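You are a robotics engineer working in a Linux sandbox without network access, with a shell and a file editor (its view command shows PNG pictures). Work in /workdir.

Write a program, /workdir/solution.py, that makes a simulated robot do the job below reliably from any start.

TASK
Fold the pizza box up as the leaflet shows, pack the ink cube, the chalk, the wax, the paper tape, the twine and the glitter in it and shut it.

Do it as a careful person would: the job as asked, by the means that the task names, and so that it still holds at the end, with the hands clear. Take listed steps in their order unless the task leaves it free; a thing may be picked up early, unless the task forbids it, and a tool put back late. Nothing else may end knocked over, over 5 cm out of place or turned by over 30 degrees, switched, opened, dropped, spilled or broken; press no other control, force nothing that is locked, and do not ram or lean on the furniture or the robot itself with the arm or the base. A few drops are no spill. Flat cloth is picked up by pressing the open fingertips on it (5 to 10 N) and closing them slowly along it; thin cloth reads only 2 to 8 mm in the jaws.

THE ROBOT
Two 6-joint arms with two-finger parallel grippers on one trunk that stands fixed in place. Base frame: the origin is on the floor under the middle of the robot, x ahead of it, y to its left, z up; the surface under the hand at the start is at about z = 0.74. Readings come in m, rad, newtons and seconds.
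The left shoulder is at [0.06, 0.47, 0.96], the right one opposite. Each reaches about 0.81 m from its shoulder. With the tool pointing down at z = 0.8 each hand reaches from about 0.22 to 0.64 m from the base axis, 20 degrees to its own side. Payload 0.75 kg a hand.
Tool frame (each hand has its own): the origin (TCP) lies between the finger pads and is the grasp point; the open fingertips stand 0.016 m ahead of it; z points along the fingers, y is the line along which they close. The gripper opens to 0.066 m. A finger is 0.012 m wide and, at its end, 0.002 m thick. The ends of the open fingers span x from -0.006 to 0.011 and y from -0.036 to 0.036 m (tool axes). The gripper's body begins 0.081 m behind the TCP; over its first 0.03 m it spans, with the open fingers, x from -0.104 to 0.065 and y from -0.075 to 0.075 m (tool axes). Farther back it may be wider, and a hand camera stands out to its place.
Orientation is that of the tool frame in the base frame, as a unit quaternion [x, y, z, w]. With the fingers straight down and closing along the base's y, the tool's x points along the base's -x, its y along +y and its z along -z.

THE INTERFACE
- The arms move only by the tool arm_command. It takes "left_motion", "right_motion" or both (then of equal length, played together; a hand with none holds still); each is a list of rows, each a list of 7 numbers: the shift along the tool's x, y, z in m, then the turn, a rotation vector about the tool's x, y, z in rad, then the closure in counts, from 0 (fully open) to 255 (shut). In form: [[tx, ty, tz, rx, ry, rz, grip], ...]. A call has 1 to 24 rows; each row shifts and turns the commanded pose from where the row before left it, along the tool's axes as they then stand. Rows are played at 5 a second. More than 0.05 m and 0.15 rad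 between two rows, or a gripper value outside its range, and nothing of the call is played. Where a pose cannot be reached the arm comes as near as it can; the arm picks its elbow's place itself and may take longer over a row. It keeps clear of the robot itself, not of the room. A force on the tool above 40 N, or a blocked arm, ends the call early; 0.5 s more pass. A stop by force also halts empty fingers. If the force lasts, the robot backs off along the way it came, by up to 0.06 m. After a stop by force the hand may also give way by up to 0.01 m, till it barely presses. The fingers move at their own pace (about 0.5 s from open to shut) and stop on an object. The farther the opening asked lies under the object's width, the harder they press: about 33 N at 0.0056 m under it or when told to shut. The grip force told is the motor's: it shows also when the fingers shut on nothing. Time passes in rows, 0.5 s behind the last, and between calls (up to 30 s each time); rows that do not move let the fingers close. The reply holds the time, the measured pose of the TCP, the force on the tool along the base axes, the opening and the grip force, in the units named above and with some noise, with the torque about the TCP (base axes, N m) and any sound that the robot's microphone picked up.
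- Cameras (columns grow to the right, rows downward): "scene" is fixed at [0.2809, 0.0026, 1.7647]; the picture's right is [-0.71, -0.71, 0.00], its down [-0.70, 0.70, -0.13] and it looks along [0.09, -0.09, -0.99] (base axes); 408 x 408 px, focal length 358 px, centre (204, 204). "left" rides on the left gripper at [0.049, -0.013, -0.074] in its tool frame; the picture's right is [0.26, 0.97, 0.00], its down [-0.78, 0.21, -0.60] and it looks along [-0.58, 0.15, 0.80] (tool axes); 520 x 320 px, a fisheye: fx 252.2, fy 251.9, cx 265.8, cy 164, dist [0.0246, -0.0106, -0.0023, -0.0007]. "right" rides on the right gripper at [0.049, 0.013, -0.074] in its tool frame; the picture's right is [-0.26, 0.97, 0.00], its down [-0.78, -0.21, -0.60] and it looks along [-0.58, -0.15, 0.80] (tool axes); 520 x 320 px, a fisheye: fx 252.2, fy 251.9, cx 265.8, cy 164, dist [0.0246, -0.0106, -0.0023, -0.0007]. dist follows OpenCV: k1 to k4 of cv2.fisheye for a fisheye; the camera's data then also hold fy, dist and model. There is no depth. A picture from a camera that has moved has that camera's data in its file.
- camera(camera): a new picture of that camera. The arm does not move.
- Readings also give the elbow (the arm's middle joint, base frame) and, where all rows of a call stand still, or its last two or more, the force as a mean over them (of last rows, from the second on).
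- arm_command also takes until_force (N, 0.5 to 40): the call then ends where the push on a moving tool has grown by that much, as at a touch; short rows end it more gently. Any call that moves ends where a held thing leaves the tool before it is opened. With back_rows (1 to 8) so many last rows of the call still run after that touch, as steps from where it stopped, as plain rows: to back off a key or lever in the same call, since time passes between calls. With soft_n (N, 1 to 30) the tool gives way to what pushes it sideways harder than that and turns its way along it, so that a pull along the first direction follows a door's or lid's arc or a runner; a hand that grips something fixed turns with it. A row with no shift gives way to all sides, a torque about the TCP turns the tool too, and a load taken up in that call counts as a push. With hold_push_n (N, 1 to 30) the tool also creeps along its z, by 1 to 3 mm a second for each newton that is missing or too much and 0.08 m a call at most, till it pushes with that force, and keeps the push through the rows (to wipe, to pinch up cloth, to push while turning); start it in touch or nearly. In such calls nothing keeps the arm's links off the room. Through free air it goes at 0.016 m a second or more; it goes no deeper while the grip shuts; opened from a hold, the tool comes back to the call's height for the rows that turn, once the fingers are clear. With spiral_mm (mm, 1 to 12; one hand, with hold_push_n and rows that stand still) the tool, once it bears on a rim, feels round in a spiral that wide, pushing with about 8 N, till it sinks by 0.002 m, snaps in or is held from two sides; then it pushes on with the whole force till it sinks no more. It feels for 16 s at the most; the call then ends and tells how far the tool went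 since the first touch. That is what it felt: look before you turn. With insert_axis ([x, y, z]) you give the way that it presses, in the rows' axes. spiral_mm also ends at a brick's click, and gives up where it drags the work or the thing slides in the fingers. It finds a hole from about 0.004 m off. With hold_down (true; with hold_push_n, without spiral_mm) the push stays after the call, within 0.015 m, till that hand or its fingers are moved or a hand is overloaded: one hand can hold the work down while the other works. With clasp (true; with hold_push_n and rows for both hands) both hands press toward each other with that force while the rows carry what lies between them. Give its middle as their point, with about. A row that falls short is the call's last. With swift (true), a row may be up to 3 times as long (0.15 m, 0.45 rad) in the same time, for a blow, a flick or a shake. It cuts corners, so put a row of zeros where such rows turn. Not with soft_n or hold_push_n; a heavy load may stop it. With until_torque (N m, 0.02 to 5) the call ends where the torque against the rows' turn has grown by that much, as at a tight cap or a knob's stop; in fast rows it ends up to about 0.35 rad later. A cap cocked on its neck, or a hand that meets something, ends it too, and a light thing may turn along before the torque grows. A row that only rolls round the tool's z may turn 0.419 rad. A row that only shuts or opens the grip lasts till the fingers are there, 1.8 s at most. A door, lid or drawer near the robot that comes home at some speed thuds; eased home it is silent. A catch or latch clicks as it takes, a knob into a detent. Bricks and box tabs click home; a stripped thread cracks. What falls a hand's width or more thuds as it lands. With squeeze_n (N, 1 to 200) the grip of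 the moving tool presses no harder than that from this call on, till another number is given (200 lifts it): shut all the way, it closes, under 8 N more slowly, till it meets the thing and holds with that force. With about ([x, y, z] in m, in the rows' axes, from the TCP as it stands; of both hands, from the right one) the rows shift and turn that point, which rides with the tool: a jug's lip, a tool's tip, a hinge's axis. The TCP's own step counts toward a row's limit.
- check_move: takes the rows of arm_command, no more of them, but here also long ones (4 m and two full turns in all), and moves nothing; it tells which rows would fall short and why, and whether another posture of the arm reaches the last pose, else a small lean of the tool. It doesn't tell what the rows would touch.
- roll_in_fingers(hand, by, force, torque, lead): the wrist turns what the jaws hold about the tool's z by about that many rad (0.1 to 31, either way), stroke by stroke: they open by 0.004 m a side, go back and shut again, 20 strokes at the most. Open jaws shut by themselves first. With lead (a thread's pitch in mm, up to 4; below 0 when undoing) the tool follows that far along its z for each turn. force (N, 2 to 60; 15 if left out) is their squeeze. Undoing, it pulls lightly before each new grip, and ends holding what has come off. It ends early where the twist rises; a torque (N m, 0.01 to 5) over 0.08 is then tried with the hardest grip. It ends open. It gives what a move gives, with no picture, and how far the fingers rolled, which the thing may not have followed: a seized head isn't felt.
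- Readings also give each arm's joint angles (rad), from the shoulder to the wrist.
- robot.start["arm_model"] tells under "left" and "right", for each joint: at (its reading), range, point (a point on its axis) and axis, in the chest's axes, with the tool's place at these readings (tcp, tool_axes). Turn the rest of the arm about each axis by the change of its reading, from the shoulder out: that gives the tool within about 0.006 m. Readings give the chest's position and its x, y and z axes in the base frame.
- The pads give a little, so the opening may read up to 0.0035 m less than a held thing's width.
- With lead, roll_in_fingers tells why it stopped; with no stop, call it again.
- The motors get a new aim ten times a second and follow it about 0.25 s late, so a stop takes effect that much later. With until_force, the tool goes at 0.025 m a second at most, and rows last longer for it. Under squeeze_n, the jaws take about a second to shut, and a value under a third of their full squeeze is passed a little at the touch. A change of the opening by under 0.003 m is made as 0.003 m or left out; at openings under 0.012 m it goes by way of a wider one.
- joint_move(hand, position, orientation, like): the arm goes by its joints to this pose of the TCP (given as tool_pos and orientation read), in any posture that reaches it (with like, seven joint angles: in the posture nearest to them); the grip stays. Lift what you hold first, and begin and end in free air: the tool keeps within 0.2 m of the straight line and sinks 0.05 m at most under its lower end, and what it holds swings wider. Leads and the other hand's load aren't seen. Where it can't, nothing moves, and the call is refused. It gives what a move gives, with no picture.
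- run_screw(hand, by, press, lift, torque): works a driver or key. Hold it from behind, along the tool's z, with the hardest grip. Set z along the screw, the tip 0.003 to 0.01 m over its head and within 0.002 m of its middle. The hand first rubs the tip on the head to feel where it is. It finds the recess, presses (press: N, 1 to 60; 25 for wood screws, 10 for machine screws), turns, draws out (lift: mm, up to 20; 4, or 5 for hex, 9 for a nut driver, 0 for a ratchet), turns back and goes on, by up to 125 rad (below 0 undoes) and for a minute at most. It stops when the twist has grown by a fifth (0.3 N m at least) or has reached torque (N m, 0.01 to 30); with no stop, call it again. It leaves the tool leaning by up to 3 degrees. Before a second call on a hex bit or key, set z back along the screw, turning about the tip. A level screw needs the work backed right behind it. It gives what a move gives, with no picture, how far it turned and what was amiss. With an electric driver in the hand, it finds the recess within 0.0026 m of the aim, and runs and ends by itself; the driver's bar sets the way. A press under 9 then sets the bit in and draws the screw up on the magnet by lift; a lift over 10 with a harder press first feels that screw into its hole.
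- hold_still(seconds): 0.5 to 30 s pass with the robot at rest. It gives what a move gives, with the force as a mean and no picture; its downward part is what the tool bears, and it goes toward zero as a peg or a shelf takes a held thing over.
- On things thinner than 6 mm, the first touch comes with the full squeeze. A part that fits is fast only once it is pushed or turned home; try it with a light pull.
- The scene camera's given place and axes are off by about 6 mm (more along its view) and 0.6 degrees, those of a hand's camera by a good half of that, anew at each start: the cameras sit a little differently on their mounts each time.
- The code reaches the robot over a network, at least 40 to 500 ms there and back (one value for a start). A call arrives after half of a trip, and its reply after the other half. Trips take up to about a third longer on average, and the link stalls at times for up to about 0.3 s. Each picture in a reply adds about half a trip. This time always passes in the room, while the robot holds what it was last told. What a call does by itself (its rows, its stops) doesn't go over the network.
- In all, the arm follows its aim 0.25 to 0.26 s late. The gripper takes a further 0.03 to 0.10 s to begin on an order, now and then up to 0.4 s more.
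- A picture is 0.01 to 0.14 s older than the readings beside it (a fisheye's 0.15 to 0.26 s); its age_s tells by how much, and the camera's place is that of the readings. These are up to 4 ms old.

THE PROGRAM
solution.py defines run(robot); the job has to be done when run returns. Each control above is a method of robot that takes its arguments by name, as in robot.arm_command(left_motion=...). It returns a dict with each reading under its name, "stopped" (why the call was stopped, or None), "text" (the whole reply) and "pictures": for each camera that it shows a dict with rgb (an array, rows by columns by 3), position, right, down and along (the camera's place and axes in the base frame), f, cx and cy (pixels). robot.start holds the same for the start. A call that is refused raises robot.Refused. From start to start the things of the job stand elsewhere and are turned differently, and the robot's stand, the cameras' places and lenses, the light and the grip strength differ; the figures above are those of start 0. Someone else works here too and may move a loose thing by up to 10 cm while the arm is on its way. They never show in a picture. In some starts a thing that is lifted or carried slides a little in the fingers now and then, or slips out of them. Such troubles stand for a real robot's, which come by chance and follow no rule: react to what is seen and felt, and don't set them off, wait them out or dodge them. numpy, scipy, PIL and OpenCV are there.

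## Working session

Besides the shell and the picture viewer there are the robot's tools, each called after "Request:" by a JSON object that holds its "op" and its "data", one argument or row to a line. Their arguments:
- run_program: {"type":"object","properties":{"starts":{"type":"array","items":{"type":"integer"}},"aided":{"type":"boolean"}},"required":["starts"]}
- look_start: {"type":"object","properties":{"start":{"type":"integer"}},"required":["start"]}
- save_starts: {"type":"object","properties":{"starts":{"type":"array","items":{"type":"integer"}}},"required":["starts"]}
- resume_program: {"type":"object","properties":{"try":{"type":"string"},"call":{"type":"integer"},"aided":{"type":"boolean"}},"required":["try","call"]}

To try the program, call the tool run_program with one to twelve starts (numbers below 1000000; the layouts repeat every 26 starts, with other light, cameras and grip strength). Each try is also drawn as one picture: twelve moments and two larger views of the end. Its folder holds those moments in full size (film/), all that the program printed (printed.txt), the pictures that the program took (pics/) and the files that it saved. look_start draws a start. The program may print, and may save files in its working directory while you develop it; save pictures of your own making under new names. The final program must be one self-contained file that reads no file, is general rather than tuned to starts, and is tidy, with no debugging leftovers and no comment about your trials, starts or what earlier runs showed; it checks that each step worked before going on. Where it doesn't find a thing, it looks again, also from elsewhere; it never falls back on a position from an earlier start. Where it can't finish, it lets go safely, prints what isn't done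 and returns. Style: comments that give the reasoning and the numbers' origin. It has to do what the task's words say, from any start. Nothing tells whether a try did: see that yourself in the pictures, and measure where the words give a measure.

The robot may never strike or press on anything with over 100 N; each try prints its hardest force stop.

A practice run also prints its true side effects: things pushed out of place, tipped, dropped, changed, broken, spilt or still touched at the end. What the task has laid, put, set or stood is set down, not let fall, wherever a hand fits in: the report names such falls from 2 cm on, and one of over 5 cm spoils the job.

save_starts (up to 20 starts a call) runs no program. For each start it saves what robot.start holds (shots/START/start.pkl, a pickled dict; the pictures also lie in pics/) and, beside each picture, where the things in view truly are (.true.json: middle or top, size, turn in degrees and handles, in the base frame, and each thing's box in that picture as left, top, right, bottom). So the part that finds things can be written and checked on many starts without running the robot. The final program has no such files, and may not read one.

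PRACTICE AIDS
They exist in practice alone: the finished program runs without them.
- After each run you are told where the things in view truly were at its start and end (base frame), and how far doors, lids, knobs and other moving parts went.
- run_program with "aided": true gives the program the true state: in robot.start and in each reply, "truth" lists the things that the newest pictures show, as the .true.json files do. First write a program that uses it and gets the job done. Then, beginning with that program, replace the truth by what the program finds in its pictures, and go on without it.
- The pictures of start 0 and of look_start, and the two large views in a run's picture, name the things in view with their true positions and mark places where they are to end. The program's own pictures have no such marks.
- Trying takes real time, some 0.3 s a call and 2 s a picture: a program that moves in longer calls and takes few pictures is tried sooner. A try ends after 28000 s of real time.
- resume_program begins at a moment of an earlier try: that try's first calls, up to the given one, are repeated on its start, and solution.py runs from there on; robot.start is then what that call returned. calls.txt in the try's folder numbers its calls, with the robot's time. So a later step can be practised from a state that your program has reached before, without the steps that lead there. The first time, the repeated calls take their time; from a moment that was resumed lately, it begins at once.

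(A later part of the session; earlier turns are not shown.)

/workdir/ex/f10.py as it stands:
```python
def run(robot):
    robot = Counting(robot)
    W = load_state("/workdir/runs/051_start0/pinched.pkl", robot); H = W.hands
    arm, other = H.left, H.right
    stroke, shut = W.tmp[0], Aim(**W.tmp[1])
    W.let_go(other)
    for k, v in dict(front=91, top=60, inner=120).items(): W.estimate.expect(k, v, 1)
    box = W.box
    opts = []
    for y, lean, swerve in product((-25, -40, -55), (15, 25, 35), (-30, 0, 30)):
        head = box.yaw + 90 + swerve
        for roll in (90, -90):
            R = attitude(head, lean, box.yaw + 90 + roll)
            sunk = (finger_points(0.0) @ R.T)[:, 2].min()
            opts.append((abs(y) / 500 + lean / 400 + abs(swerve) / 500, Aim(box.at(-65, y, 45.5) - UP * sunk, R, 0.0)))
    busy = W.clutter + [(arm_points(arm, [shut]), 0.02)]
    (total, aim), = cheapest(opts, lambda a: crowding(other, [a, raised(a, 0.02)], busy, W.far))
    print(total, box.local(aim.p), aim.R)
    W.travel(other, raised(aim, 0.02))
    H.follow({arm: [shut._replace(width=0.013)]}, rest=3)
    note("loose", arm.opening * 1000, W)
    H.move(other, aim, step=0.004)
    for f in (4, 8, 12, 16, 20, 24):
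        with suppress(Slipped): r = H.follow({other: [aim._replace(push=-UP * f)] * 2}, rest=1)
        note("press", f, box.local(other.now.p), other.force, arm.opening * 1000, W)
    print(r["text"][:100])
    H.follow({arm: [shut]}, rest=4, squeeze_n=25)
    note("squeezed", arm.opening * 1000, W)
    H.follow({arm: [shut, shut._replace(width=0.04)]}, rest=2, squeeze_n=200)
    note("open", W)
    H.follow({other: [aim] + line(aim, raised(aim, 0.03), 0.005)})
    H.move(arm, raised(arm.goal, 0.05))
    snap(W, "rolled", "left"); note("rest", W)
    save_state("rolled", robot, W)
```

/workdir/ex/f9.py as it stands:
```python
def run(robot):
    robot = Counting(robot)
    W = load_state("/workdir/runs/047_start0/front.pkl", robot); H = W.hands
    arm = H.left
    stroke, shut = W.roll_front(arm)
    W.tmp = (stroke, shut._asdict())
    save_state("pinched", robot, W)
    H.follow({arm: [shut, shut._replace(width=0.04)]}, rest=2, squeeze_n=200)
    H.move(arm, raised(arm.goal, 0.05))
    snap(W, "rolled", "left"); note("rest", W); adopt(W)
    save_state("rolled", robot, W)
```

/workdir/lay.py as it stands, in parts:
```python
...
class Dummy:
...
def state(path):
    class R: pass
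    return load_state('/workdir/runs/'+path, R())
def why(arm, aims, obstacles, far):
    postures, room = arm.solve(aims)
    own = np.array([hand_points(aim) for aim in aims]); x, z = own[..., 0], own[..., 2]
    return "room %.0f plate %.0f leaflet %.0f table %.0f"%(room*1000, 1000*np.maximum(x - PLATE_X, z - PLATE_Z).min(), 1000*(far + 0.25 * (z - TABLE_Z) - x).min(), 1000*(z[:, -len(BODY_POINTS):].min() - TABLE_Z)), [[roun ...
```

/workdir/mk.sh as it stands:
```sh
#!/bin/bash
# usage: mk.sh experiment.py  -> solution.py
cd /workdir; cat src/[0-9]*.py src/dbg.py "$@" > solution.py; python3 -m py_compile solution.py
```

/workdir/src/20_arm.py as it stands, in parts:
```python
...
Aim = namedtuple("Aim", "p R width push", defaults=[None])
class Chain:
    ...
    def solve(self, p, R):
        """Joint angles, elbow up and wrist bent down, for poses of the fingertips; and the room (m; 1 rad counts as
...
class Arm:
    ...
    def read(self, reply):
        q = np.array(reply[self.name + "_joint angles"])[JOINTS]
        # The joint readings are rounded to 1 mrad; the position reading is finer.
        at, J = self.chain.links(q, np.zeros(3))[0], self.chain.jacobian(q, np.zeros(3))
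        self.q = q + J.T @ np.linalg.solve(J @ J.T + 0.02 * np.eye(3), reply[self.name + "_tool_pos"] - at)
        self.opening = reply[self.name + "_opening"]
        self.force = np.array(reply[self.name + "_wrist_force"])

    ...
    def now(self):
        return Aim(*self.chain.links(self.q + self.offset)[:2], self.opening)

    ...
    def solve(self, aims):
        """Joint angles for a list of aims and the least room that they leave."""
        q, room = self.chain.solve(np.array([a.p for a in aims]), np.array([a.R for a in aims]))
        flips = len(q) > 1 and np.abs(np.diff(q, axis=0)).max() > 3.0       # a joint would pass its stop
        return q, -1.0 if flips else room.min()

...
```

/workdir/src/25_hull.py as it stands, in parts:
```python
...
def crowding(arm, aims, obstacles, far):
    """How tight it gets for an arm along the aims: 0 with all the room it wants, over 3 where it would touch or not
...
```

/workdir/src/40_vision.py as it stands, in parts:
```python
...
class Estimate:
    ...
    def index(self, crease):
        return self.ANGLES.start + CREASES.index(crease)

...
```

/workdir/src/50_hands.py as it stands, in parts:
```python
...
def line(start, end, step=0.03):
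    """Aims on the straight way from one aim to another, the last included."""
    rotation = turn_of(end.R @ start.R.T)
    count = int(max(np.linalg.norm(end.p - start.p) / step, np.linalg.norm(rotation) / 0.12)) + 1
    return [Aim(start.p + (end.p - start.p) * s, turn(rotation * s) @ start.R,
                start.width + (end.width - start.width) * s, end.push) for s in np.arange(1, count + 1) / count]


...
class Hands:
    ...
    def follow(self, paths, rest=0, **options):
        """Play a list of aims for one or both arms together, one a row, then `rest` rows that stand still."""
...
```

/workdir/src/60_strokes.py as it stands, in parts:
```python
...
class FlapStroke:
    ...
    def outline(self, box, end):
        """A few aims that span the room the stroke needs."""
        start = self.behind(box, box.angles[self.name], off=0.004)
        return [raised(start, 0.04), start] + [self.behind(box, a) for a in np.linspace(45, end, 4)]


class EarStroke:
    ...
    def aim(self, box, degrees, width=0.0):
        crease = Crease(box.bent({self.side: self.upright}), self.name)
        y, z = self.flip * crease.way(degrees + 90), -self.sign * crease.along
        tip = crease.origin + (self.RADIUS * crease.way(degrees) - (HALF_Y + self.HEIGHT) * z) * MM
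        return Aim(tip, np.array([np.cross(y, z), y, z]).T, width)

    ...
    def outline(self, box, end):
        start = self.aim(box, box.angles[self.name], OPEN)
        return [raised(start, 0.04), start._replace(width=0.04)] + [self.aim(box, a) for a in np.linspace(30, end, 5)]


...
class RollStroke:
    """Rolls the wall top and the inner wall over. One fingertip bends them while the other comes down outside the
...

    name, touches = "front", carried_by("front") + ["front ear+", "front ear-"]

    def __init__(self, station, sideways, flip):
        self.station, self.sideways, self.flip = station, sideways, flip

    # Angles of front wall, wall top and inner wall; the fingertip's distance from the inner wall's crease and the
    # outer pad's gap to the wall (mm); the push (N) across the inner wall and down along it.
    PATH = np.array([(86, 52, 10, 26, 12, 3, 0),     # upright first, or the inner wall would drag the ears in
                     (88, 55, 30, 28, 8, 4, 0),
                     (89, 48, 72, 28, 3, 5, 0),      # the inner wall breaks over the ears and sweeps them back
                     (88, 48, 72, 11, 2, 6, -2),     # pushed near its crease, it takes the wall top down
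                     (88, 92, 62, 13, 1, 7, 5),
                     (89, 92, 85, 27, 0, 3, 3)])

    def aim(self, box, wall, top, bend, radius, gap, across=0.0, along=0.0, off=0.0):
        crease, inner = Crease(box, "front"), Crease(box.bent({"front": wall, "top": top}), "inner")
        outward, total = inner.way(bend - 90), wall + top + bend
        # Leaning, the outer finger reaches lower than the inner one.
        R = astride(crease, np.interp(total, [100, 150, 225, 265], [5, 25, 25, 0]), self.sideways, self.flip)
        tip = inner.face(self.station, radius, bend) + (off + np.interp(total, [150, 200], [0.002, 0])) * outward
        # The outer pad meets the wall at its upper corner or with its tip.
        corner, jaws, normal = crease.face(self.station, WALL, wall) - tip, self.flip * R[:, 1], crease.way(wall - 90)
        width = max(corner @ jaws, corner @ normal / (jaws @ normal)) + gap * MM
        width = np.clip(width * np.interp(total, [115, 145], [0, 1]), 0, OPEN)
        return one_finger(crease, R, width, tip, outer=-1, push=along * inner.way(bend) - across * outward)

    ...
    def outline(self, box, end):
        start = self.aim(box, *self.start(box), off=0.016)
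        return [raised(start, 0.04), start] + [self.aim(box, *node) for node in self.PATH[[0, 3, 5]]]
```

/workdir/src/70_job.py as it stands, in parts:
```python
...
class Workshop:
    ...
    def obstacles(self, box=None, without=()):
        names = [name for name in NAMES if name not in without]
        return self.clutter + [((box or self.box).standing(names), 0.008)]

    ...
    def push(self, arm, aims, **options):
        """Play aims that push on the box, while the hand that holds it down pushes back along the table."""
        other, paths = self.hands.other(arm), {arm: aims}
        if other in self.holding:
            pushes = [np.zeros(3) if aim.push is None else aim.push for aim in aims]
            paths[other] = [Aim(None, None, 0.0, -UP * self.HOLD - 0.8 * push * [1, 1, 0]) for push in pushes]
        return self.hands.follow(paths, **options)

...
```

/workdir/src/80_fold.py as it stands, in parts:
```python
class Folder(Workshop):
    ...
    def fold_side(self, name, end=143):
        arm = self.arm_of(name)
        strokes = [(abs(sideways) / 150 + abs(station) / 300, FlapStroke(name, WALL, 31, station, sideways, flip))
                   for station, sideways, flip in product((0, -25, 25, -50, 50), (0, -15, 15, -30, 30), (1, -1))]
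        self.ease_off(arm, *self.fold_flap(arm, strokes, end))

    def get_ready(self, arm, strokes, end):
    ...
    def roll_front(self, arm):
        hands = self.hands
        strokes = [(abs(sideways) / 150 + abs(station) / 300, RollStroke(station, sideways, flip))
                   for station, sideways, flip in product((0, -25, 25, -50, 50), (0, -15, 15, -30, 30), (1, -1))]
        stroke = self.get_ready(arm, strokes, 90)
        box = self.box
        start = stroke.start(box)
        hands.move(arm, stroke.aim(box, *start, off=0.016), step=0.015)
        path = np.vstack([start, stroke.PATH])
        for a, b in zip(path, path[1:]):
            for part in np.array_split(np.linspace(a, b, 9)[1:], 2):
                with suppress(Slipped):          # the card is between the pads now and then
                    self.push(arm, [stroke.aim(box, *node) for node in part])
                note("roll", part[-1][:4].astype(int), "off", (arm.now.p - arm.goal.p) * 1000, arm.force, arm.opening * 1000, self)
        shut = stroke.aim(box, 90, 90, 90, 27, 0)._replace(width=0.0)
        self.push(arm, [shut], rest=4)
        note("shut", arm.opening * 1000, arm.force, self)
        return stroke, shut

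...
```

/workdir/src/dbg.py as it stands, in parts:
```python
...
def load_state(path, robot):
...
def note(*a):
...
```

Request:
{"op": "resume_program", "data": {
  "try": "047_start0",
  "call": 171,
  "aided": true
}}

```text
start 0: the program ran to its end; ended at 502 s after 27 calls; force stops 0; side effects: kit box is still touched; picture: runs/053_start0/film.png
truly, at the start (base frame, m): pizza box middle [0.36, -0.014, 0.741], turned -94.0 degrees; ink cube middle [0.562, 0.249, 0.757], turned 103.0 degrees; pizza box inside top [0.361, -0.014, 0.743], turned -94.0 degrees; chalk middle [0.491, 0.226, 0.757], turned 108.0 degrees; wax middle [0.42, 0.203, 0.757], turned 113.0 degrees; paper tape middle [0.436, -0.245, 0.757], turned 116.0 degrees; twine middle [0.372, -0.283, 0.757], turned 121.0 degrees; glitter middle [0.307, -0.321, 0.757], turned 126.0 degrees; pizza box right side middle [0.353, -0.12, 0.741], turned to 0.0 degrees (shut 90.0, open 0.0); pizza box right back ear middle [0.441, -0.125, 0.741], turned to 0.0 degrees (shut 90.0, open 0.0); second narrow board middle [0.372, -0.283, 0.744], turned 121.0 degrees; pizza box right front ear middle [0.263, -0.114, 0.741], turned to 0.0 degrees (shut 90.0, open 0.0); pizza box right lid wing middle [0.528, -0.121, 0.741], turned to 0.0 degrees (shut 90.0, open 0.0); pizza box back wall middle [0.448, -0.02, 0.741], turned to -0.0 degrees (shut 90.0, open 0.0); pizza box left side middle [0.366, 0.092, 0.741], turned to 0.0 degrees (shut 90.0, open 0.0); pizza box left front ear middle [0.277, 0.097, 0.741], turned to 0.0 degrees (shut 90.0, open 0.0)
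truly, at the end (base frame, m): pizza box middle [0.389, -0.023, 0.741], turned -94.0 degrees; ink cube middle [0.562, 0.249, 0.757], turned 103.0 degrees; pizza box inside top [0.39, -0.023, 0.743], turned -94.0 degrees; chalk middle [0.491, 0.226, 0.757], turned 108.0 degrees; wax middle [0.42, 0.203, 0.757], turned 113.0 degrees; twine middle [0.372, -0.283, 0.757], turned 121.0 degrees; glitter middle [0.307, -0.321, 0.757], turned 126.0 degrees; pizza box inner wall middle [0.311, -0.018, 0.79], turned to 67.4 degrees (shut 90.0, open 0.0); pizza box right side middle [0.383, -0.112, 0.761], turned to 80.0 degrees (shut 90.0, open 0.0); pizza box right back ear middle [0.452, -0.095, 0.764], turned to 85.6 degrees (shut 90.0, open 0.0); pizza box wall top middle [0.295, -0.017, 0.776], turned to 27.1 degrees (shut 90.0, open 0.0); pizza box left front ear middle [0.326, 0.047, 0.765], turned to 86.6 degrees (shut 90.0, open 0.0); pizza box front wall middle [0.308, -0.018, 0.757], turned to 52.5 degrees (shut 90.0, open 0.0); pizza box back wall middle [0.477, -0.028, 0.742], turned to 0.4 degrees (shut 90.0, open 0.0); pizza box right front ear middle [0.317, -0.084, 0.765], turned to 86.1 degrees (shut 90.0, open 0.0); pizza box left side middle [0.394, 0.067, 0.761], turned to 80.9 degrees (shut 90.0, open 0.0)
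truly, parts that move: pizza box right side turns from 90 (shut) to 0 (open) degrees: 0 at the start, 0 to 87.3 on the way, 80 at the end; pizza box right back ear turns from 90 (shut) to 0 (open) degrees: 0 at the start, 0 to 85.7 on the way, 85.6 at the end; pizza box right front ear turns from 90 (shut) to 0 (open) degrees: 0 at the start, 0 to 102.3 on the way, 86.1 at the end; pizza box right lid wing turns from 90 (shut) to 0 (open) degrees: 0 at the start, 0 to 0 on the way, -0 at the end; pizza box back wall turns from 90 (shut) to 0 (open) degrees: -0 at the start, -0 to 0.4 on the way, 0.4 at the end; pizza box left side turns from 90 (shut) to 0 (open) degrees: 0 at the start, 0 to 87.3 on the way, 80.9 at the end; pizza box left front ear turns from 90 (shut) to 0 (open) degrees: 0 at the start, 0 to 103.9 on the way, 86.6 at the end; pizza box inner wall turns from 90 (shut) to 0 (open) degrees: 3.4 at the start, 3.3 to 118.7 on the way, 67.4 at the end
plan front 0.61 {'station': 25, 'sideways': 15, 'flip': -1} (20, -40)
[183] roll [66 40  6 25] off [-1.6 -0.9 -0.1] [  5.2 -12.1  -3.6] 0.0 | T: front=70 top=33 inner=4 fe+=87 be+=86 side-=80 fe-=86 be-=86 [391. -20.  -4.   0.]
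[184] roll [86 52 10 26] off [-0.4  2.6 -1.3] [ 0.  -1.7  6.7] 45.6 | T: front=89 top=49 inner=9 side+=81 fe+=94 side-=80 fe-=95 be-=86 [390. -20.  -4.   0.]
[185] roll [87 53 20 27] off [ 0.4  2.6 -2.2] [-4.3  7.3  8.1] 45.6 | T: front=92 top=56 inner=11 side+=81 fe+=102 side-=80 fe-=102 be-=86 [390. -20.  -4.   0.]
[186] roll [88 55 30 28] off [-1.6  2.1 -2.4] [-4.1  7.7 10.8] 45.6 | T: front=92 top=54 inner=29 side+=80 fe+=104 side-=80 fe-=102 be-=86 [390. -21.  -4.   0.]
[187] roll [88 51 51 28] off [-2.3  1.5 -0.1] [-5.5 11.8 14.7] 42.8 | T: front=92 top=47 inner=54 side+=81 fe+=102 side-=81 fe-=100 be-=86 [390. -21.  -4.   0.]
[188] roll [89 48 72 28] off [-3.3  0.2 -4.4] [-1.7  5.7  8.7] 38.0 | T: front=91 top=49 inner=81 side+=83 fe+=94 side-=83 fe-=94 be-=86 [390. -21.  -4.   0.]
[189] roll [88 48 72 19] off [-2.4  6.3 -6.6] [  9.  -10.6  -4.4] 29.2 | T: front=87 top=51 inner=87 side+=84 fe+=89 side-=84 fe-=89 be-=86 [390. -21.  -4.   0.]
[190] roll [88 48 72 11] off [ 1.4  8.5 -7.3] [ 11.3 -10.8  -4.2] 21.8 | T: front=87 top=50 inner=88 side+=84 fe+=89 side-=84 fe-=89 be-=86 [390. -21.  -4.   0.]
[191] roll [88 70 67 12] off [ 1.1  7.5 -6.8] [ 0.6  6.3 12. ] 21.6 | T: front=88 top=51 inner=97 side+=84 fe+=89 side-=84 fe-=89 be-=86 [390. -21.  -4.   0.]
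[192] roll [88 92 62 13] off [ 1.1  7.7 -6.8] [ 3.8  1.8 11.2] 17.4 | T: front=89 top=54 inner=105 side+=85 fe+=89 side-=85 fe-=89 be-=86 [390. -21.  -4.   0.]
[193] roll [88 92 73 20] off [-1.2  9.3 -9.9] [-0.1  5.8  7.6] 16.6 | T: front=90 top=60 inner=111 side+=87 fe+=90 side-=87 fe-=90 be-=86 [390. -21.  -4.   0.]
[194] roll [89 92 85 27] off [-1.8  8.  -7.3] [-2.2  7.5  3.6] 11.6 | T: front=91 top=61 inner=118 side+=87 fe+=90 side-=87 fe-=90 be-=86 [390. -21.  -4.   0.]
[195] shut 8.4 [-0.9  4.3  0.5] | T: front=91 top=61 inner=119 side+=87 fe+=90 side-=87 fe-=90 be-=86 [389. -22.  -4.   0.]
checkpoint pinched call 195
[198] rest | T: front=52 top=27 inner=67 fe+=87 side-=80 fe-=86 be-=86 [389. -23.  -4.   0.]
checkpoint rolled call 198
```

```bash
cd /workdir && python3 - <<'E'
s=open('src/60_strokes.py').read()
a=s.index("    PATH = np.array([(86, 52, 10, 26"); b=s.index("    def aim(self, box, wall, top")
s=s[:a]+'''    PATH = np.array([(86, 52, 10, 20, 12, 3, 0),     # upright first, or the inner wall would drag the ears in
                     (88, 55, 30, 20, 8, 5, 0),
                     (89, 48, 65, 20, 3, 6, 0),      # the inner wall breaks over the ears and sweeps them back
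                     (88, 65, 65, 23, 3, 4, 6),      # dragged down, it takes the wall top along
                     (88, 95, 68, 26, 2, 4, 7),
                     (89, 92, 85, 29, 0, 2, 4)])

'''+s[b:]
open('src/60_strokes.py','w').write(s)
E
./mk.sh ex/f9.py
```

```text
(no output)
```

Request:
{"op": "resume_program", "data": {
  "try": "047_start0",
  "call": 171,
  "aided": true
}}

```text
start 0: the program ran to its end; ended at 501 s after 27 calls; force stops 0; side effects: kit box is still touched; picture: runs/054_start0/film.png
truly, at the start (base frame, m): pizza box middle [0.36, -0.014, 0.741], turned -94.0 degrees; ink cube middle [0.562, 0.249, 0.757], turned 103.0 degrees; pizza box inside top [0.361, -0.014, 0.743], turned -94.0 degrees; chalk middle [0.491, 0.226, 0.757], turned 108.0 degrees; wax middle [0.42, 0.203, 0.757], turned 113.0 degrees; paper tape middle [0.436, -0.245, 0.757], turned 116.0 degrees; twine middle [0.372, -0.283, 0.757], turned 121.0 degrees; glitter middle [0.307, -0.321, 0.757], turned 126.0 degrees; pizza box right side middle [0.353, -0.12, 0.741], turned to 0.0 degrees (shut 90.0, open 0.0); pizza box right back ear middle [0.441, -0.125, 0.741], turned to 0.0 degrees (shut 90.0, open 0.0); second narrow board middle [0.372, -0.283, 0.744], turned 121.0 degrees; pizza box right front ear middle [0.263, -0.114, 0.741], turned to 0.0 degrees (shut 90.0, open 0.0); pizza box right lid wing middle [0.528, -0.121, 0.741], turned to 0.0 degrees (shut 90.0, open 0.0); pizza box back wall middle [0.448, -0.02, 0.741], turned to -0.0 degrees (shut 90.0, open 0.0); pizza box left side middle [0.366, 0.092, 0.741], turned to 0.0 degrees (shut 90.0, open 0.0); pizza box left front ear middle [0.277, 0.097, 0.741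], turned to 0.0 degrees (shut 90.0, open 0.0)
truly, at the end (base frame, m): pizza box middle [0.388, -0.023, 0.741], turned -93.0 degrees; ink cube middle [0.562, 0.249, 0.757], turned 103.0 degrees; pizza box inside top [0.39, -0.023, 0.743], turned -93.0 degrees; chalk middle [0.491, 0.226, 0.757], turned 108.0 degrees; wax middle [0.42, 0.203, 0.757], turned 113.0 degrees; paper tape middle [0.436, -0.245, 0.757], turned 116.0 degrees; twine middle [0.372, -0.283, 0.757], turned 121.0 degrees; glitter middle [0.307, -0.321, 0.757], turned 126.0 degrees; pizza box inner wall middle [0.313, -0.019, 0.787], turned to 67.1 degrees (shut 90.0, open 0.0); pizza box right side middle [0.383, -0.113, 0.761], turned to 80.0 degrees (shut 90.0, open 0.0); pizza box right back ear middle [0.452, -0.094, 0.764], turned to 85.6 degrees (shut 90.0, open 0.0); pizza box wall top middle [0.296, -0.018, 0.776], turned to 35.2 degrees (shut 90.0, open 0.0); pizza box front wall middle [0.307, -0.018, 0.757], turned to 52.7 degrees (shut 90.0, open 0.0); pizza box left front ear middle [0.325, 0.046, 0.765], turned to 86.6 degrees (shut 90.0, open 0.0); pizza box back wall middle [0.477, -0.028, 0.742], turned to 0.3 degrees (shut 90.0, open 0.0); pizza box right front ear middle [0.317, -0.085, 0.765], turned to 86.1 degrees (shut 90.0, open 0.0)
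truly, parts that move: pizza box right side turns from 90 (shut) to 0 (open) degrees: 0 at the start, 0 to 87.4 on the way, 80 at the end; pizza box right back ear turns from 90 (shut) to 0 (open) degrees: 0 at the start, 0 to 85.7 on the way, 85.6 at the end; pizza box right front ear turns from 90 (shut) to 0 (open) degrees: 0 at the start, 0 to 102.8 on the way, 86.1 at the end; pizza box right lid wing turns from 90 (shut) to 0 (open) degrees: 0 at the start, 0 to 0 on the way, -0 at the end; pizza box back wall turns from 90 (shut) to 0 (open) degrees: -0 at the start, -0 to 0.5 on the way, 0.3 at the end; pizza box left side turns from 90 (shut) to 0 (open) degrees: 0 at the start, 0 to 87.5 on the way, 80.9 at the end; pizza box left front ear turns from 90 (shut) to 0 (open) degrees: 0 at the start, 0 to 105 on the way, 86.6 at the end; pizza box inner wall turns from 90 (shut) to 0 (open) degrees: 3.4 at the start, 3.3 to 118.3 on the way, 67.1 at the end
plan front 0.6 {'station': 25, 'sideways': 15, 'flip': -1} (20, -40)
[183] roll [66 40  6 22] off [-2.3 -0.8 -1.1] [  5.1 -11.9  -3.8] 0.0 | T: front=68 top=36 inner=5 fe+=87 be+=86 side-=80 fe-=86 be-=86 [391. -20.  -4.   0.]
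[184] roll [86 52 10 20] off [-0.6  2.  -0.4] [-0.2 -1.9  7.1] 39.6 | T: front=87 top=49 inner=9 side+=81 fe+=92 side-=80 fe-=93 be-=86 [391. -20.  -4.   0.]
[185] roll [87 53 20 20] off [ 1.5  1.7 -1.4] [-2.5  3.8  9.2] 39.8 | T: front=92 top=55 inner=11 side+=81 fe+=101 side-=80 fe-=102 be-=86 [391. -20.  -4.   0.]
[186] roll [88 55 30 20] off [ 1.   1.6 -0.1] [-5.   9.5 12.7] 37.2 | T: front=92 top=56 inner=21 side+=81 fe+=105 side-=80 fe-=103 be-=86 [390. -20.  -4.   0.]
[187] roll [88 51 47 20] off [0.8 1.4 0.3] [-2.3  4.4 15.2] 35.2 | T: front=92 top=56 inner=36 side+=82 fe+=104 side-=82 fe-=102 be-=86 [390. -20.  -4.   0.]
[188] roll [89 48 65 20] off [1.  1.2 2.4] [-2.2  4.7 18.6] 30.8 | T: front=92 top=52 inner=51 side+=83 fe+=102 side-=82 fe-=100 be-=86 [390. -21.  -4.   0.]
[189] roll [88 56 65 21] off [-0.7  1.2 -2.3] [-2.1  3.  10.8] 30.8 | T: front=91 top=58 inner=71 side+=84 fe+=95 side-=84 fe-=95 be-=86 [390. -21.  -4.   0.]
[190] roll [88 65 65 23] off [ 2.7  3.8 -5.3] [-1.7  1.7  9.3] 30.8 | T: front=91 top=58 inner=78 side+=85 fe+=94 side-=85 fe-=94 be-=86 [390. -21.  -4.   0.]
[191] roll [88 80 66 24] off [ -1.    9.9 -11.6] [-2.9  6.3  7.8] 28.2 | T: front=88 top=61 inner=97 side+=86 fe+=89 side-=86 fe-=89 be-=86 [390. -21.  -5.   0.]
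[192] roll [88 95 68 26] off [ -0.3  11.2 -12.2] [0.6 3.  7.6] 19.2 | T: front=89 top=63 inner=106 side+=87 fe+=89 side-=87 fe-=89 be-=86 [390. -21.  -5.   0.]
[193] roll [88 93 76 27] off [ 1.5 10.7 -9.8] [-2.6  9.4 10.7] 16.6 | T: front=89 top=63 inner=106 side+=87 fe+=89 side-=87 fe-=89 be-=86 [390. -21.  -4.   0.]
   !! call 194 arm_command stopped: stopped in row 4 (left hand): the held thing left the tool; the commanded pose is now the measured one
[194] roll [89 92 85 29] off [0. 0. 0.] [ 3.2 -4.1  0.7] 11.6 | T: front=90 top=62 inner=116 side+=88 fe+=90 side-=87 fe-=90 be-=86 [390. -21.  -4.   0.]
[195] shut 8.4 [ -3.4   6.8 -11.3] | T: front=90 top=61 inner=118 side+=87 fe+=90 side-=87 fe-=90 be-=86 [389. -23.  -3.   0.]
checkpoint pinched call 195
[198] rest | T: front=53 top=35 inner=67 fe+=87 side-=80 fe-=86 be-=86 [388. -23.  -3.   0.]
checkpoint rolled call 198
```

```bash
cd /workdir && python3 - <<'E'
s=open('src/60_strokes.py').read()
a=s.index("    PATH = np.array([(86, 52, 10, 20"); b=s.index("    def aim(self, box, wall, top")
s=s[:a]+'''    PATH = np.array([(86, 52, 10, 25, 12, 3, 0),     # upright first, or the inner wall would drag the ears in
                     (88, 55, 30, 26, 8, 4, 0),
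                     (89, 48, 65, 26, 3, 5, 0),      # the inner wall breaks over the ears and sweeps them back
                     (88, 52, 90, 26, 1, 2, 0),
                     (89, 56, 105, 26, 0, 0, 0),
                     (90, 58, 116, 26, 0, 0, 0)])

'''+s[b:]
open('src/60_strokes.py','w').write(s)
s=open('src/80_fold.py').read()
s=s.replace("product((0, -25, 25, -50, 50), (0, -15, 15, -30, 30), (1, -1))]\n        stroke = self.get_ready(arm, strokes, 90)","product((40 * arm.side,), (15 * arm.side, 30 * arm.side), (arm.side,))]\n        stroke = self.get_ready(arm, strokes, 90)")
a=s.index("        shut = stroke.aim(box, 90, 90"); b=s.index("        return stroke, shut")
s=s[:a]+"        shut = stroke.aim(box, *stroke.PATH[-1])\n"+s[b:]
open('src/80_fold.py','w').write(s)
s=open('ex/f10.py').read()
s=s.replace('''    W = load_state("/workdir/runs/051_start0/pinched.pkl", robot); H = W.hands''','''    W = load_state("/workdir/runs/047_start0/front.pkl", robot); H = W.hands''')
s=s.replace("stroke, shut = W.tmp[0], Aim(**W.tmp[1])","stroke, shut = W.roll_front(arm)")
s=s.replace('''    H.follow({arm: [shut._replace(width=0.013)]}, rest=3)
''','').replace("(15, 25, 35)","(15, 25, 35, 45)").replace("for roll in (90, -90)","for roll in (90, -90, 0)")
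s=s.replace("H.follow({arm: [shut]}, rest=4, squeeze_n=25)","with suppress(Slipped): H.follow({arm: [shut._replace(width=0.0)]}, rest=4, squeeze_n=25)")
open('ex/f10.py','w').write(s)
E
./mk.sh ex/f10.py
```

```text
(no output)
```

Request:
{"op": "resume_program", "data": {
  "try": "047_start0",
  "call": 171,
  "aided": true
}}

```text
start 0: the program crashed; ended at 433 s after 0 calls; force stops 0; side effects: kit box is still touched; picture: runs/055_start0/film.png
truly, at the start (base frame, m): pizza box middle [0.36, -0.014, 0.741], turned -94.0 degrees; ink cube middle [0.562, 0.249, 0.757], turned 103.0 degrees; pizza box inside top [0.361, -0.014, 0.743], turned -94.0 degrees; chalk middle [0.491, 0.226, 0.757], turned 108.0 degrees; wax middle [0.42, 0.203, 0.757], turned 113.0 degrees; paper tape middle [0.436, -0.245, 0.757], turned 116.0 degrees; twine middle [0.372, -0.283, 0.757], turned 121.0 degrees; glitter middle [0.307, -0.321, 0.757], turned 126.0 degrees; pizza box right side middle [0.353, -0.12, 0.741], turned to 0.0 degrees (shut 90.0, open 0.0); pizza box right back ear middle [0.441, -0.125, 0.741], turned to 0.0 degrees (shut 90.0, open 0.0); second narrow board middle [0.372, -0.283, 0.744], turned 121.0 degrees; pizza box right front ear middle [0.263, -0.114, 0.741], turned to 0.0 degrees (shut 90.0, open 0.0); pizza box right lid wing middle [0.528, -0.121, 0.741], turned to 0.0 degrees (shut 90.0, open 0.0); pizza box back wall middle [0.448, -0.02, 0.741], turned to -0.0 degrees (shut 90.0, open 0.0); pizza box left side middle [0.366, 0.092, 0.741], turned to 0.0 degrees (shut 90.0, open 0.0); pizza box left front ear middle [0.277, 0.097, 0.741], turned to 0.0 degrees (shut 90.0, open 0.0)
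truly, at the end (base frame, m): pizza box middle [0.39, -0.02, 0.741], turned -94.0 degrees; ink cube middle [0.562, 0.249, 0.757], turned 103.0 degrees; pizza box inside top [0.392, -0.02, 0.743], turned -94.0 degrees; chalk middle [0.491, 0.226, 0.757], turned 108.0 degrees; wax middle [0.42, 0.203, 0.757], turned 113.0 degrees; paper tape middle [0.436, -0.245, 0.757], turned 116.0 degrees; glitter middle [0.307, -0.321, 0.757], turned 126.0 degrees; pizza box right side middle [0.384, -0.11, 0.761], turned to 79.6 degrees (shut 90.0, open 0.0); pizza box inner wall middle [0.29, -0.013, 0.796], turned to 3.4 degrees (shut 90.0, open 0.0); pizza box right front ear middle [0.319, -0.082, 0.765], turned to 86.1 degrees (shut 90.0, open 0.0); pizza box right back ear middle [0.453, -0.093, 0.764], turned to 85.7 degrees (shut 90.0, open 0.0); pizza box front wall middle [0.308, -0.014, 0.756], turned to 47.5 degrees (shut 90.0, open 0.0); pizza box wall top middle [0.294, -0.013, 0.774], turned to 28.8 degrees (shut 90.0, open 0.0); pizza box back wall middle [0.479, -0.027, 0.741], turned to 0.2 degrees (shut 90.0, open 0.0); pizza box left front ear middle [0.328, 0.05, 0.765], turned to 86.6 degrees (shut 90.0, open 0.0); pizza box left side middle [0.397, 0.069, 0.761], turned to 80.7 degrees (shut 90.0, open 0.0)
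truly, parts that move: pizza box right side turns from 90 (shut) to 0 (open) degrees: 0 at the start, 0 to 79.6 on the way, 79.6 at the end; pizza box right back ear turns from 90 (shut) to 0 (open) degrees: 0 at the start, 0 to 85.7 on the way, 85.7 at the end; pizza box right front ear turns from 90 (shut) to 0 (open) degrees: 0 at the start, 0 to 86.1 on the way, 86.1 at the end; pizza box right lid wing turns from 90 (shut) to 0 (open) degrees: 0 at the start, 0 to 0 on the way, 0 at the end; pizza box back wall turns from 90 (shut) to 0 (open) degrees: -0 at the start, -0 to 0.2 on the way, 0.2 at the end; pizza box left side turns from 90 (shut) to 0 (open) degrees: 0 at the start, 0 to 80.7 on the way, 80.7 at the end; pizza box left front ear turns from 90 (shut) to 0 (open) degrees: 0 at the start, 0 to 86.6 on the way, 86.6 at the end; pizza box inner wall turns from 90 (shut) to 0 (open) degrees: 3.4 at the start, 3.4 to 3.4 on the way, 3.4 at the end
Traceback (most recent call last):
  File "solution.py", line 1431, in run
    stroke, shut = W.roll_front(arm)
                   ~~~~~~~~~~~~^^^^^
  File "solution.py", line 1260, in roll_front
    stroke = self.get_ready(arm, strokes, 90)
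  File "solution.py", line 1207, in get_ready
    total, stroke, hold = self.plan(arm, strokes, end)
                          ~~~~~~~~~^^^^^^^^^^^^^^^^^^^
  File "solution.py", line 1117, in plan
    raise Failed(f"no room to fold the {name} {best[0]:.1f}")
devsol.Failed: no room to fold the front 11.4
```

```bash
cd /workdir && cat > t1.py <<'E'
from lay import *
W=state('047_start0/front.pkl'); box=W.box
for arm in W.hands.arms.values():
  for st,sw,fl in product((40*arm.side,),(-30,-15,0,15,30),(1,-1)):
    s=RollStroke(st,sw,fl); o=s.outline(box,90); still=W.obstacles(without=s.touches)
    q,room=arm.solve(o)
    print(arm.name,st,sw,fl,'cam y %.1f z-axis y %.1f'%(o[-1].R[1,0],o[-1].R[1,2]),'%.1f'%crowding(arm,o,still,W.far),why(arm,o,still,W.far)[0],np.round(q[:,5],1),np.round(q[:,4],1))
E
python3 t1.py
```

```text
left 40 -30 1 cam y -0.9 z-axis y 0.5 11.9 room -19 plate 21 leaflet 271 table 55 [2.7 2.8 2.9 2.9 2.6] [1.8 1.7 1.6 1.6 1.9]
left 40 -30 -1 cam y 0.9 z-axis y 0.5 12.9 room -29 plate 21 leaflet 271 table 48 [-0.4 -0.4 -0.2 -0.2 -0.6] [1.8 1.8 1.6 1.6 2. ]
left 40 -15 1 cam y -1.0 z-axis y 0.3 10.7 room -7 plate 33 leaflet 273 table 70 [2.8 2.8 3.  3.  2.6] [1.4 1.3 1.2 1.2 1.4]
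left 40 -15 -1 cam y 1.0 z-axis y 0.3 0.1 room 11 plate 33 leaflet 273 table 70 [-0.4 -0.4 -0.1 -0.2 -0.5] [1.4 1.4 1.2 1.2 1.4]
left 40 0 1 cam y -1.0 z-axis y -0.0 10.9 room -9 plate 32 leaflet 270 table 79 [2.7 2.7 3.  3.  2.5] [1.1 1.  0.8 0.8 1. ]
left 40 0 -1 cam y 1.0 z-axis y -0.0 0.0 room 28 plate 32 leaflet 270 table 79 [-0.4 -0.4 -0.1 -0.2 -0.6] [1.1 1.  0.8 0.8 1.1]
left 40 15 1 cam y -1.0 z-axis y -0.3 10.7 room -7 plate 32 leaflet 266 table 70 [2.5 2.5 3.  2.9 2.3] [0.7 0.6 0.4 0.4 0.7]
left 40 15 -1 cam y 1.0 z-axis y -0.3 0.0 room 21 plate 32 leaflet 266 table 70 [-0.6 -0.6 -0.1 -0.2 -0.8] [0.8 0.7 0.5 0.4 0.7]
left 40 30 1 cam y -0.9 z-axis y -0.5 11.7 room -17 plate 21 leaflet 260 table 48 [2.  1.9 2.6 0.9 1.7] [0.4 0.4 0.  0.  0.5]
left 40 30 -1 cam y 0.9 z-axis y -0.5 11.6 room -16 plate 21 leaflet 260 table 55 [-1.1 -1.2 -0.4 -1.7 -1.4] [0.5 0.4 0.1 0.  0.5]
right -40 -30 1 cam y -0.9 z-axis y 0.5 11.1 room -11 plate 21 leaflet 278 table 55 [-0.8 -1.   1.   1.5 -1.4] [0.4 0.2 0.1 0.1 0.4]
right -40 -30 -1 cam y 0.9 z-axis y 0.5 110.0 room -1000 plate 21 leaflet 278 table 48 [ 2.3  2.1 -2.  -1.4  1.7] [0.3 0.2 0.1 0.1 0.4]
right -40 -15 1 cam y -1.0 z-axis y 0.3 0.0 room 22 plate 27 leaflet 280 table 70 [-0.4 -0.4  0.2  0.1 -0.7] [0.7 0.6 0.5 0.4 0.6]
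right -40 -15 -1 cam y 1.0 z-axis y 0.3 110.0 room -1000 plate 27 leaflet 280 table 70 [ 2.7  2.7 -3.  -3.   2.4] [0.7 0.6 0.5 0.4 0.6]
right -40 0 1 cam y -1.0 z-axis y -0.0 0.0 room 37 plate 26 leaflet 276 table 79 [-0.3 -0.3  0.   0.  -0.5] [1.1 1.  0.9 0.8 1. ]
right -40 0 -1 cam y 1.0 z-axis y -0.0 110.0 room -1000 plate 26 leaflet 276 table 79 [ 2.8  2.9 -3.1 -3.1  2.7] [1.  0.9 0.8 0.8 0.9]
right -40 15 1 cam y -1.0 z-axis y -0.3 0.0 room 22 plate 30 leaflet 272 table 70 [-0.2 -0.2 -0.  -0.  -0.4] [1.4 1.3 1.2 1.2 1.3]
right -40 15 -1 cam y 1.0 z-axis y -0.3 110.0 room -1000 plate 30 leaflet 272 table 70 [ 2.9  2.9 -3.1  3.1  2.8] [1.4 1.3 1.2 1.2 1.3]
right -40 30 1 cam y -0.9 z-axis y -0.5 10.3 room -3 plate 21 leaflet 267 table 48 [-0.3 -0.2 -0.1 -0.1 -0.4] [1.8 1.7 1.6 1.6 1.8]
right -40 30 -1 cam y 0.9 z-axis y -0.5 11.5 room -15 plate 21 leaflet 267 table 55 [2.9 2.9 3.1 3.1 2.8] [1.8 1.7 1.6 1.6 1.7]
```

```bash
cd /workdir && sed -i 's/product((40 \* arm.side,), (15 \* arm.side, 30 \* arm.side), (arm.side,))/product((45 * arm.side,), (15 * arm.side,), (1, -1))/' src/80_fold.py && sed -i 's/(15, 25, 35, 45)/(35, 45, 55)/; s/for roll in (90, -90, 0)/for roll in (90, -90)/; s/(-30, 0, 30))/(-20, 0, 20))/; s/box.yaw + 90 + roll/head + roll/' ex/f10.py && ./mk.sh ex/f10.py
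```

```text
(no output)
```

Request:
{"op": "resume_program", "data": {
  "try": "047_start0",
  "call": 171,
  "aided": true
}}

```text
start 0: the program crashed; ended at 487 s after 24 calls; force stops 0; side effects: kit box front is still touched; kit box inner is still touched; picture: runs/056_start0/film.png
truly, at the start (base frame, m): pizza box middle [0.36, -0.014, 0.741], turned -94.0 degrees; ink cube middle [0.562, 0.249, 0.757], turned 103.0 degrees; pizza box inside top [0.361, -0.014, 0.743], turned -94.0 degrees; chalk middle [0.491, 0.226, 0.757], turned 108.0 degrees; wax middle [0.42, 0.203, 0.757], turned 113.0 degrees; paper tape middle [0.436, -0.245, 0.757], turned 116.0 degrees; twine middle [0.372, -0.283, 0.757], turned 121.0 degrees; glitter middle [0.307, -0.321, 0.757], turned 126.0 degrees; pizza box right side middle [0.353, -0.12, 0.741], turned to 0.0 degrees (shut 90.0, open 0.0); pizza box right back ear middle [0.441, -0.125, 0.741], turned to 0.0 degrees (shut 90.0, open 0.0); second narrow board middle [0.372, -0.283, 0.744], turned 121.0 degrees; pizza box right front ear middle [0.263, -0.114, 0.741], turned to 0.0 degrees (shut 90.0, open 0.0); pizza box right lid wing middle [0.528, -0.121, 0.741], turned to 0.0 degrees (shut 90.0, open 0.0); pizza box back wall middle [0.448, -0.02, 0.741], turned to -0.0 degrees (shut 90.0, open 0.0); pizza box left side middle [0.366, 0.092, 0.741], turned to 0.0 degrees (shut 90.0, open 0.0); pizza box left front ear middle [0.277, 0.097, 0.741], turned to 0.0 degrees (shut 90.0, open 0.0)
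truly, at the end (base frame, m): pizza box middle [0.391, -0.022, 0.742], turned -94.0 degrees; ink cube middle [0.562, 0.249, 0.757], turned 103.0 degrees; pizza box inside top [0.393, -0.022, 0.743], turned -94.0 degrees; chalk middle [0.491, 0.226, 0.757], turned 108.0 degrees; wax middle [0.42, 0.203, 0.757], turned 113.0 degrees; glitter middle [0.307, -0.321, 0.757], turned 126.0 degrees; pizza box left front ear middle [0.33, 0.047, 0.762], turned to 89.8 degrees (shut 90.0, open 0.0); pizza box wall top middle [0.325, -0.017, 0.783], turned to 53.8 degrees (shut 90.0, open 0.0); pizza box inner wall middle [0.33, -0.017, 0.765], turned to 120.0 degrees (shut 90.0, open 0.0); pizza box front wall middle [0.322, -0.016, 0.761], turned to 90.5 degrees (shut 90.0, open 0.0); pizza box right side middle [0.384, -0.109, 0.761], turned to 86.9 degrees (shut 90.0, open 0.0); pizza box right back ear middle [0.453, -0.092, 0.762], turned to 85.7 degrees (shut 90.0, open 0.0); pizza box back wall middle [0.48, -0.029, 0.741], turned to 0.0 degrees (shut 90.0, open 0.0); pizza box left side middle [0.398, 0.066, 0.761], turned to 86.9 degrees (shut 90.0, open 0.0); pizza box left back ear middle [0.463, 0.038, 0.762], turned to 85.8 degrees (shut 90.0, open 0.0); pizza box lid middle [0.563, -0.035, 0.742], turned to 0.0 degrees (shut 90.0, open 0.0)
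truly, parts that move: pizza box right side turns from 90 (shut) to 0 (open) degrees: 0 at the start, 0 to 86.9 on the way, 86.9 at the end; pizza box right back ear turns from 90 (shut) to 0 (open) degrees: 0 at the start, 0 to 85.7 on the way, 85.7 at the end; pizza box right front ear turns from 90 (shut) to 0 (open) degrees: 0 at the start, 0 to 102.6 on the way, 89.8 at the end; pizza box right lid wing turns from 90 (shut) to 0 (open) degrees: 0 at the start, 0 to 0 on the way, -0 at the end; pizza box back wall turns from 90 (shut) to 0 (open) degrees: -0 at the start, -0 to 0.2 on the way, 0 at the end; pizza box left side turns from 90 (shut) to 0 (open) degrees: 0 at the start, 0 to 86.9 on the way, 86.9 at the end; pizza box left front ear turns from 90 (shut) to 0 (open) degrees: 0 at the start, 0 to 104.3 on the way, 89.8 at the end; pizza box inner wall turns from 90 (shut) to 0 (open) degrees: 3.4 at the start, 3.4 to 120 on the way, 120 at the end
   0.]
[189] roll [88 50 77 26] off [-1.9  1.3 -0.9] [ 1.8 -1.7  9.2] 32.6 | T: front=90 top=49 inner=82 side+=83 fe+=93 side-=83 fe-=93 be-=86 [390. -21.  -4.   0.]
[190] roll [88 52 90 26] off [0.5 0.2 1.4] [-2.1  8.1  6.6] 26.8 | T: front=87 top=52 inner=86 side+=84 fe+=89 side-=84 fe-=89 be-=86 [390. -21.  -4.   0.]
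[191] roll [88 54 97 26] off [0.6 0.4 1.8] [-2.4  5.7  3.4] 23.0 | T: front=88 top=52 inner=94 side+=84 fe+=89 side-=84 fe-=89 be-=86 [390. -21.  -4.   0.]
   !! call 192 arm_command stopped: stopped in row 4 (left hand): the held thing left the tool; the commanded pose is now the measured one
[192] roll [ 89  56 105  26] off [0. 0. 0.] [-1.7  1.1 -0.9] 17.6 | T: front=89 top=52 inner=105 side+=86 fe+=89 side-=86 fe-=89 be-=86 [390. -21.  -4.   0.]
   !! call 193 arm_command stopped: stopped in row 3 (left hand): the held thing left the tool; the commanded pose is now the measured one
[193] roll [ 89  57 110  26] off [0. 0. 0.] [ 4.3 -6.   2.3] 17.6 | T: front=89 top=50 inner=107 side+=85 fe+=89 side-=85 fe-=89 be-=86 [391. -21.  -5.   0.]
   !! call 194 arm_command stopped: stopped in row 5 (left hand): the held thing left the tool; the commanded pose is now the measured one
[194] roll [ 90  58 116  26] off [0. 0. 0.] [ 1.9 -2.2  1.3] 10.4 | T: front=90 top=54 inner=120 side+=87 fe+=90 side-=87 fe-=90 be-=86 [391. -21.  -4.   0.]
   !! call 195 arm_command stopped: stopped in row 1 (left hand): the held thing left the tool; the commanded pose is now the measured one
Traceback (most recent call last):
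  File "solution.py", line 1432, in run
    W.let_go(other)
    ~~~~~~~~^^^^^^^
  File "solution.py", line 1091, in let_go
    self.hands.follow({arm: [raised(aim, 0.003), raised(aim, 0.008)]
    ~~~~~~~~~~~~~~~~~^^^^^^^^^^^^^^^^^^^^^^^^^^^^^^^^^^^^^^^^^^^^^^^
  File "solution.py", line 806, in follow
    raise (Slipped if "left the tool" in why else Failed)(f"the move was stopped: {why}")
devsol.Slipped: the move was stopped: stopped in row 1 (left hand): the held thing left the tool; the commanded pose is now the measured one
```

```bash
cd /workdir && python3 - <<'E'
s=open('src/60_strokes.py').read()
a=s.index("    PATH = np.array([(86, 52, 10, 25"); b=s.index("    def aim(self, box, wall, top")
s=s[:a]+'''    PATH = np.array([(86, 52, 10, 25, 12, 3, 0),     # upright first, or the inner wall would drag the ears in
                     (88, 55, 30, 26, 10, 4, 0),
                     (89, 48, 65, 26, 7, 5, 0),      # the inner wall breaks over the ears and sweeps them back
                     (89, 52, 88, 26, 5, 2, 0)])
    SHUT = (90, 60, 120, 26, 0)

'''+s[b:]
s=s.replace("for node in self.PATH[[0, 3, 5]]]","for node in (*self.PATH[[0, 2]], self.SHUT)]").replace("[100, 150, 225, 265], [5, 25, 25, 0]","[100, 150, 200, 245], [5, 25, 25, 0]")
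open('src/60_strokes.py','w').write(s)
s=open('src/80_fold.py').read()
s=s.replace("        shut = stroke.aim(box, *stroke.PATH[-1])\n",'''        shut = stroke.aim(box, *stroke.SHUT)._replace(width=0.0)
        with suppress(Slipped):
            self.push(arm, [aim._replace(width=0.0) for aim in line(arm.goal, shut, 0.002)], rest=4, squeeze_n=9)
        note("shut", (arm.now.p - shut.p) * 1000, arm.opening * 1000, self)
''')
open('src/80_fold.py','w').write(s)
E
./mk.sh ex/f10.py
```

```text
(no output)
```

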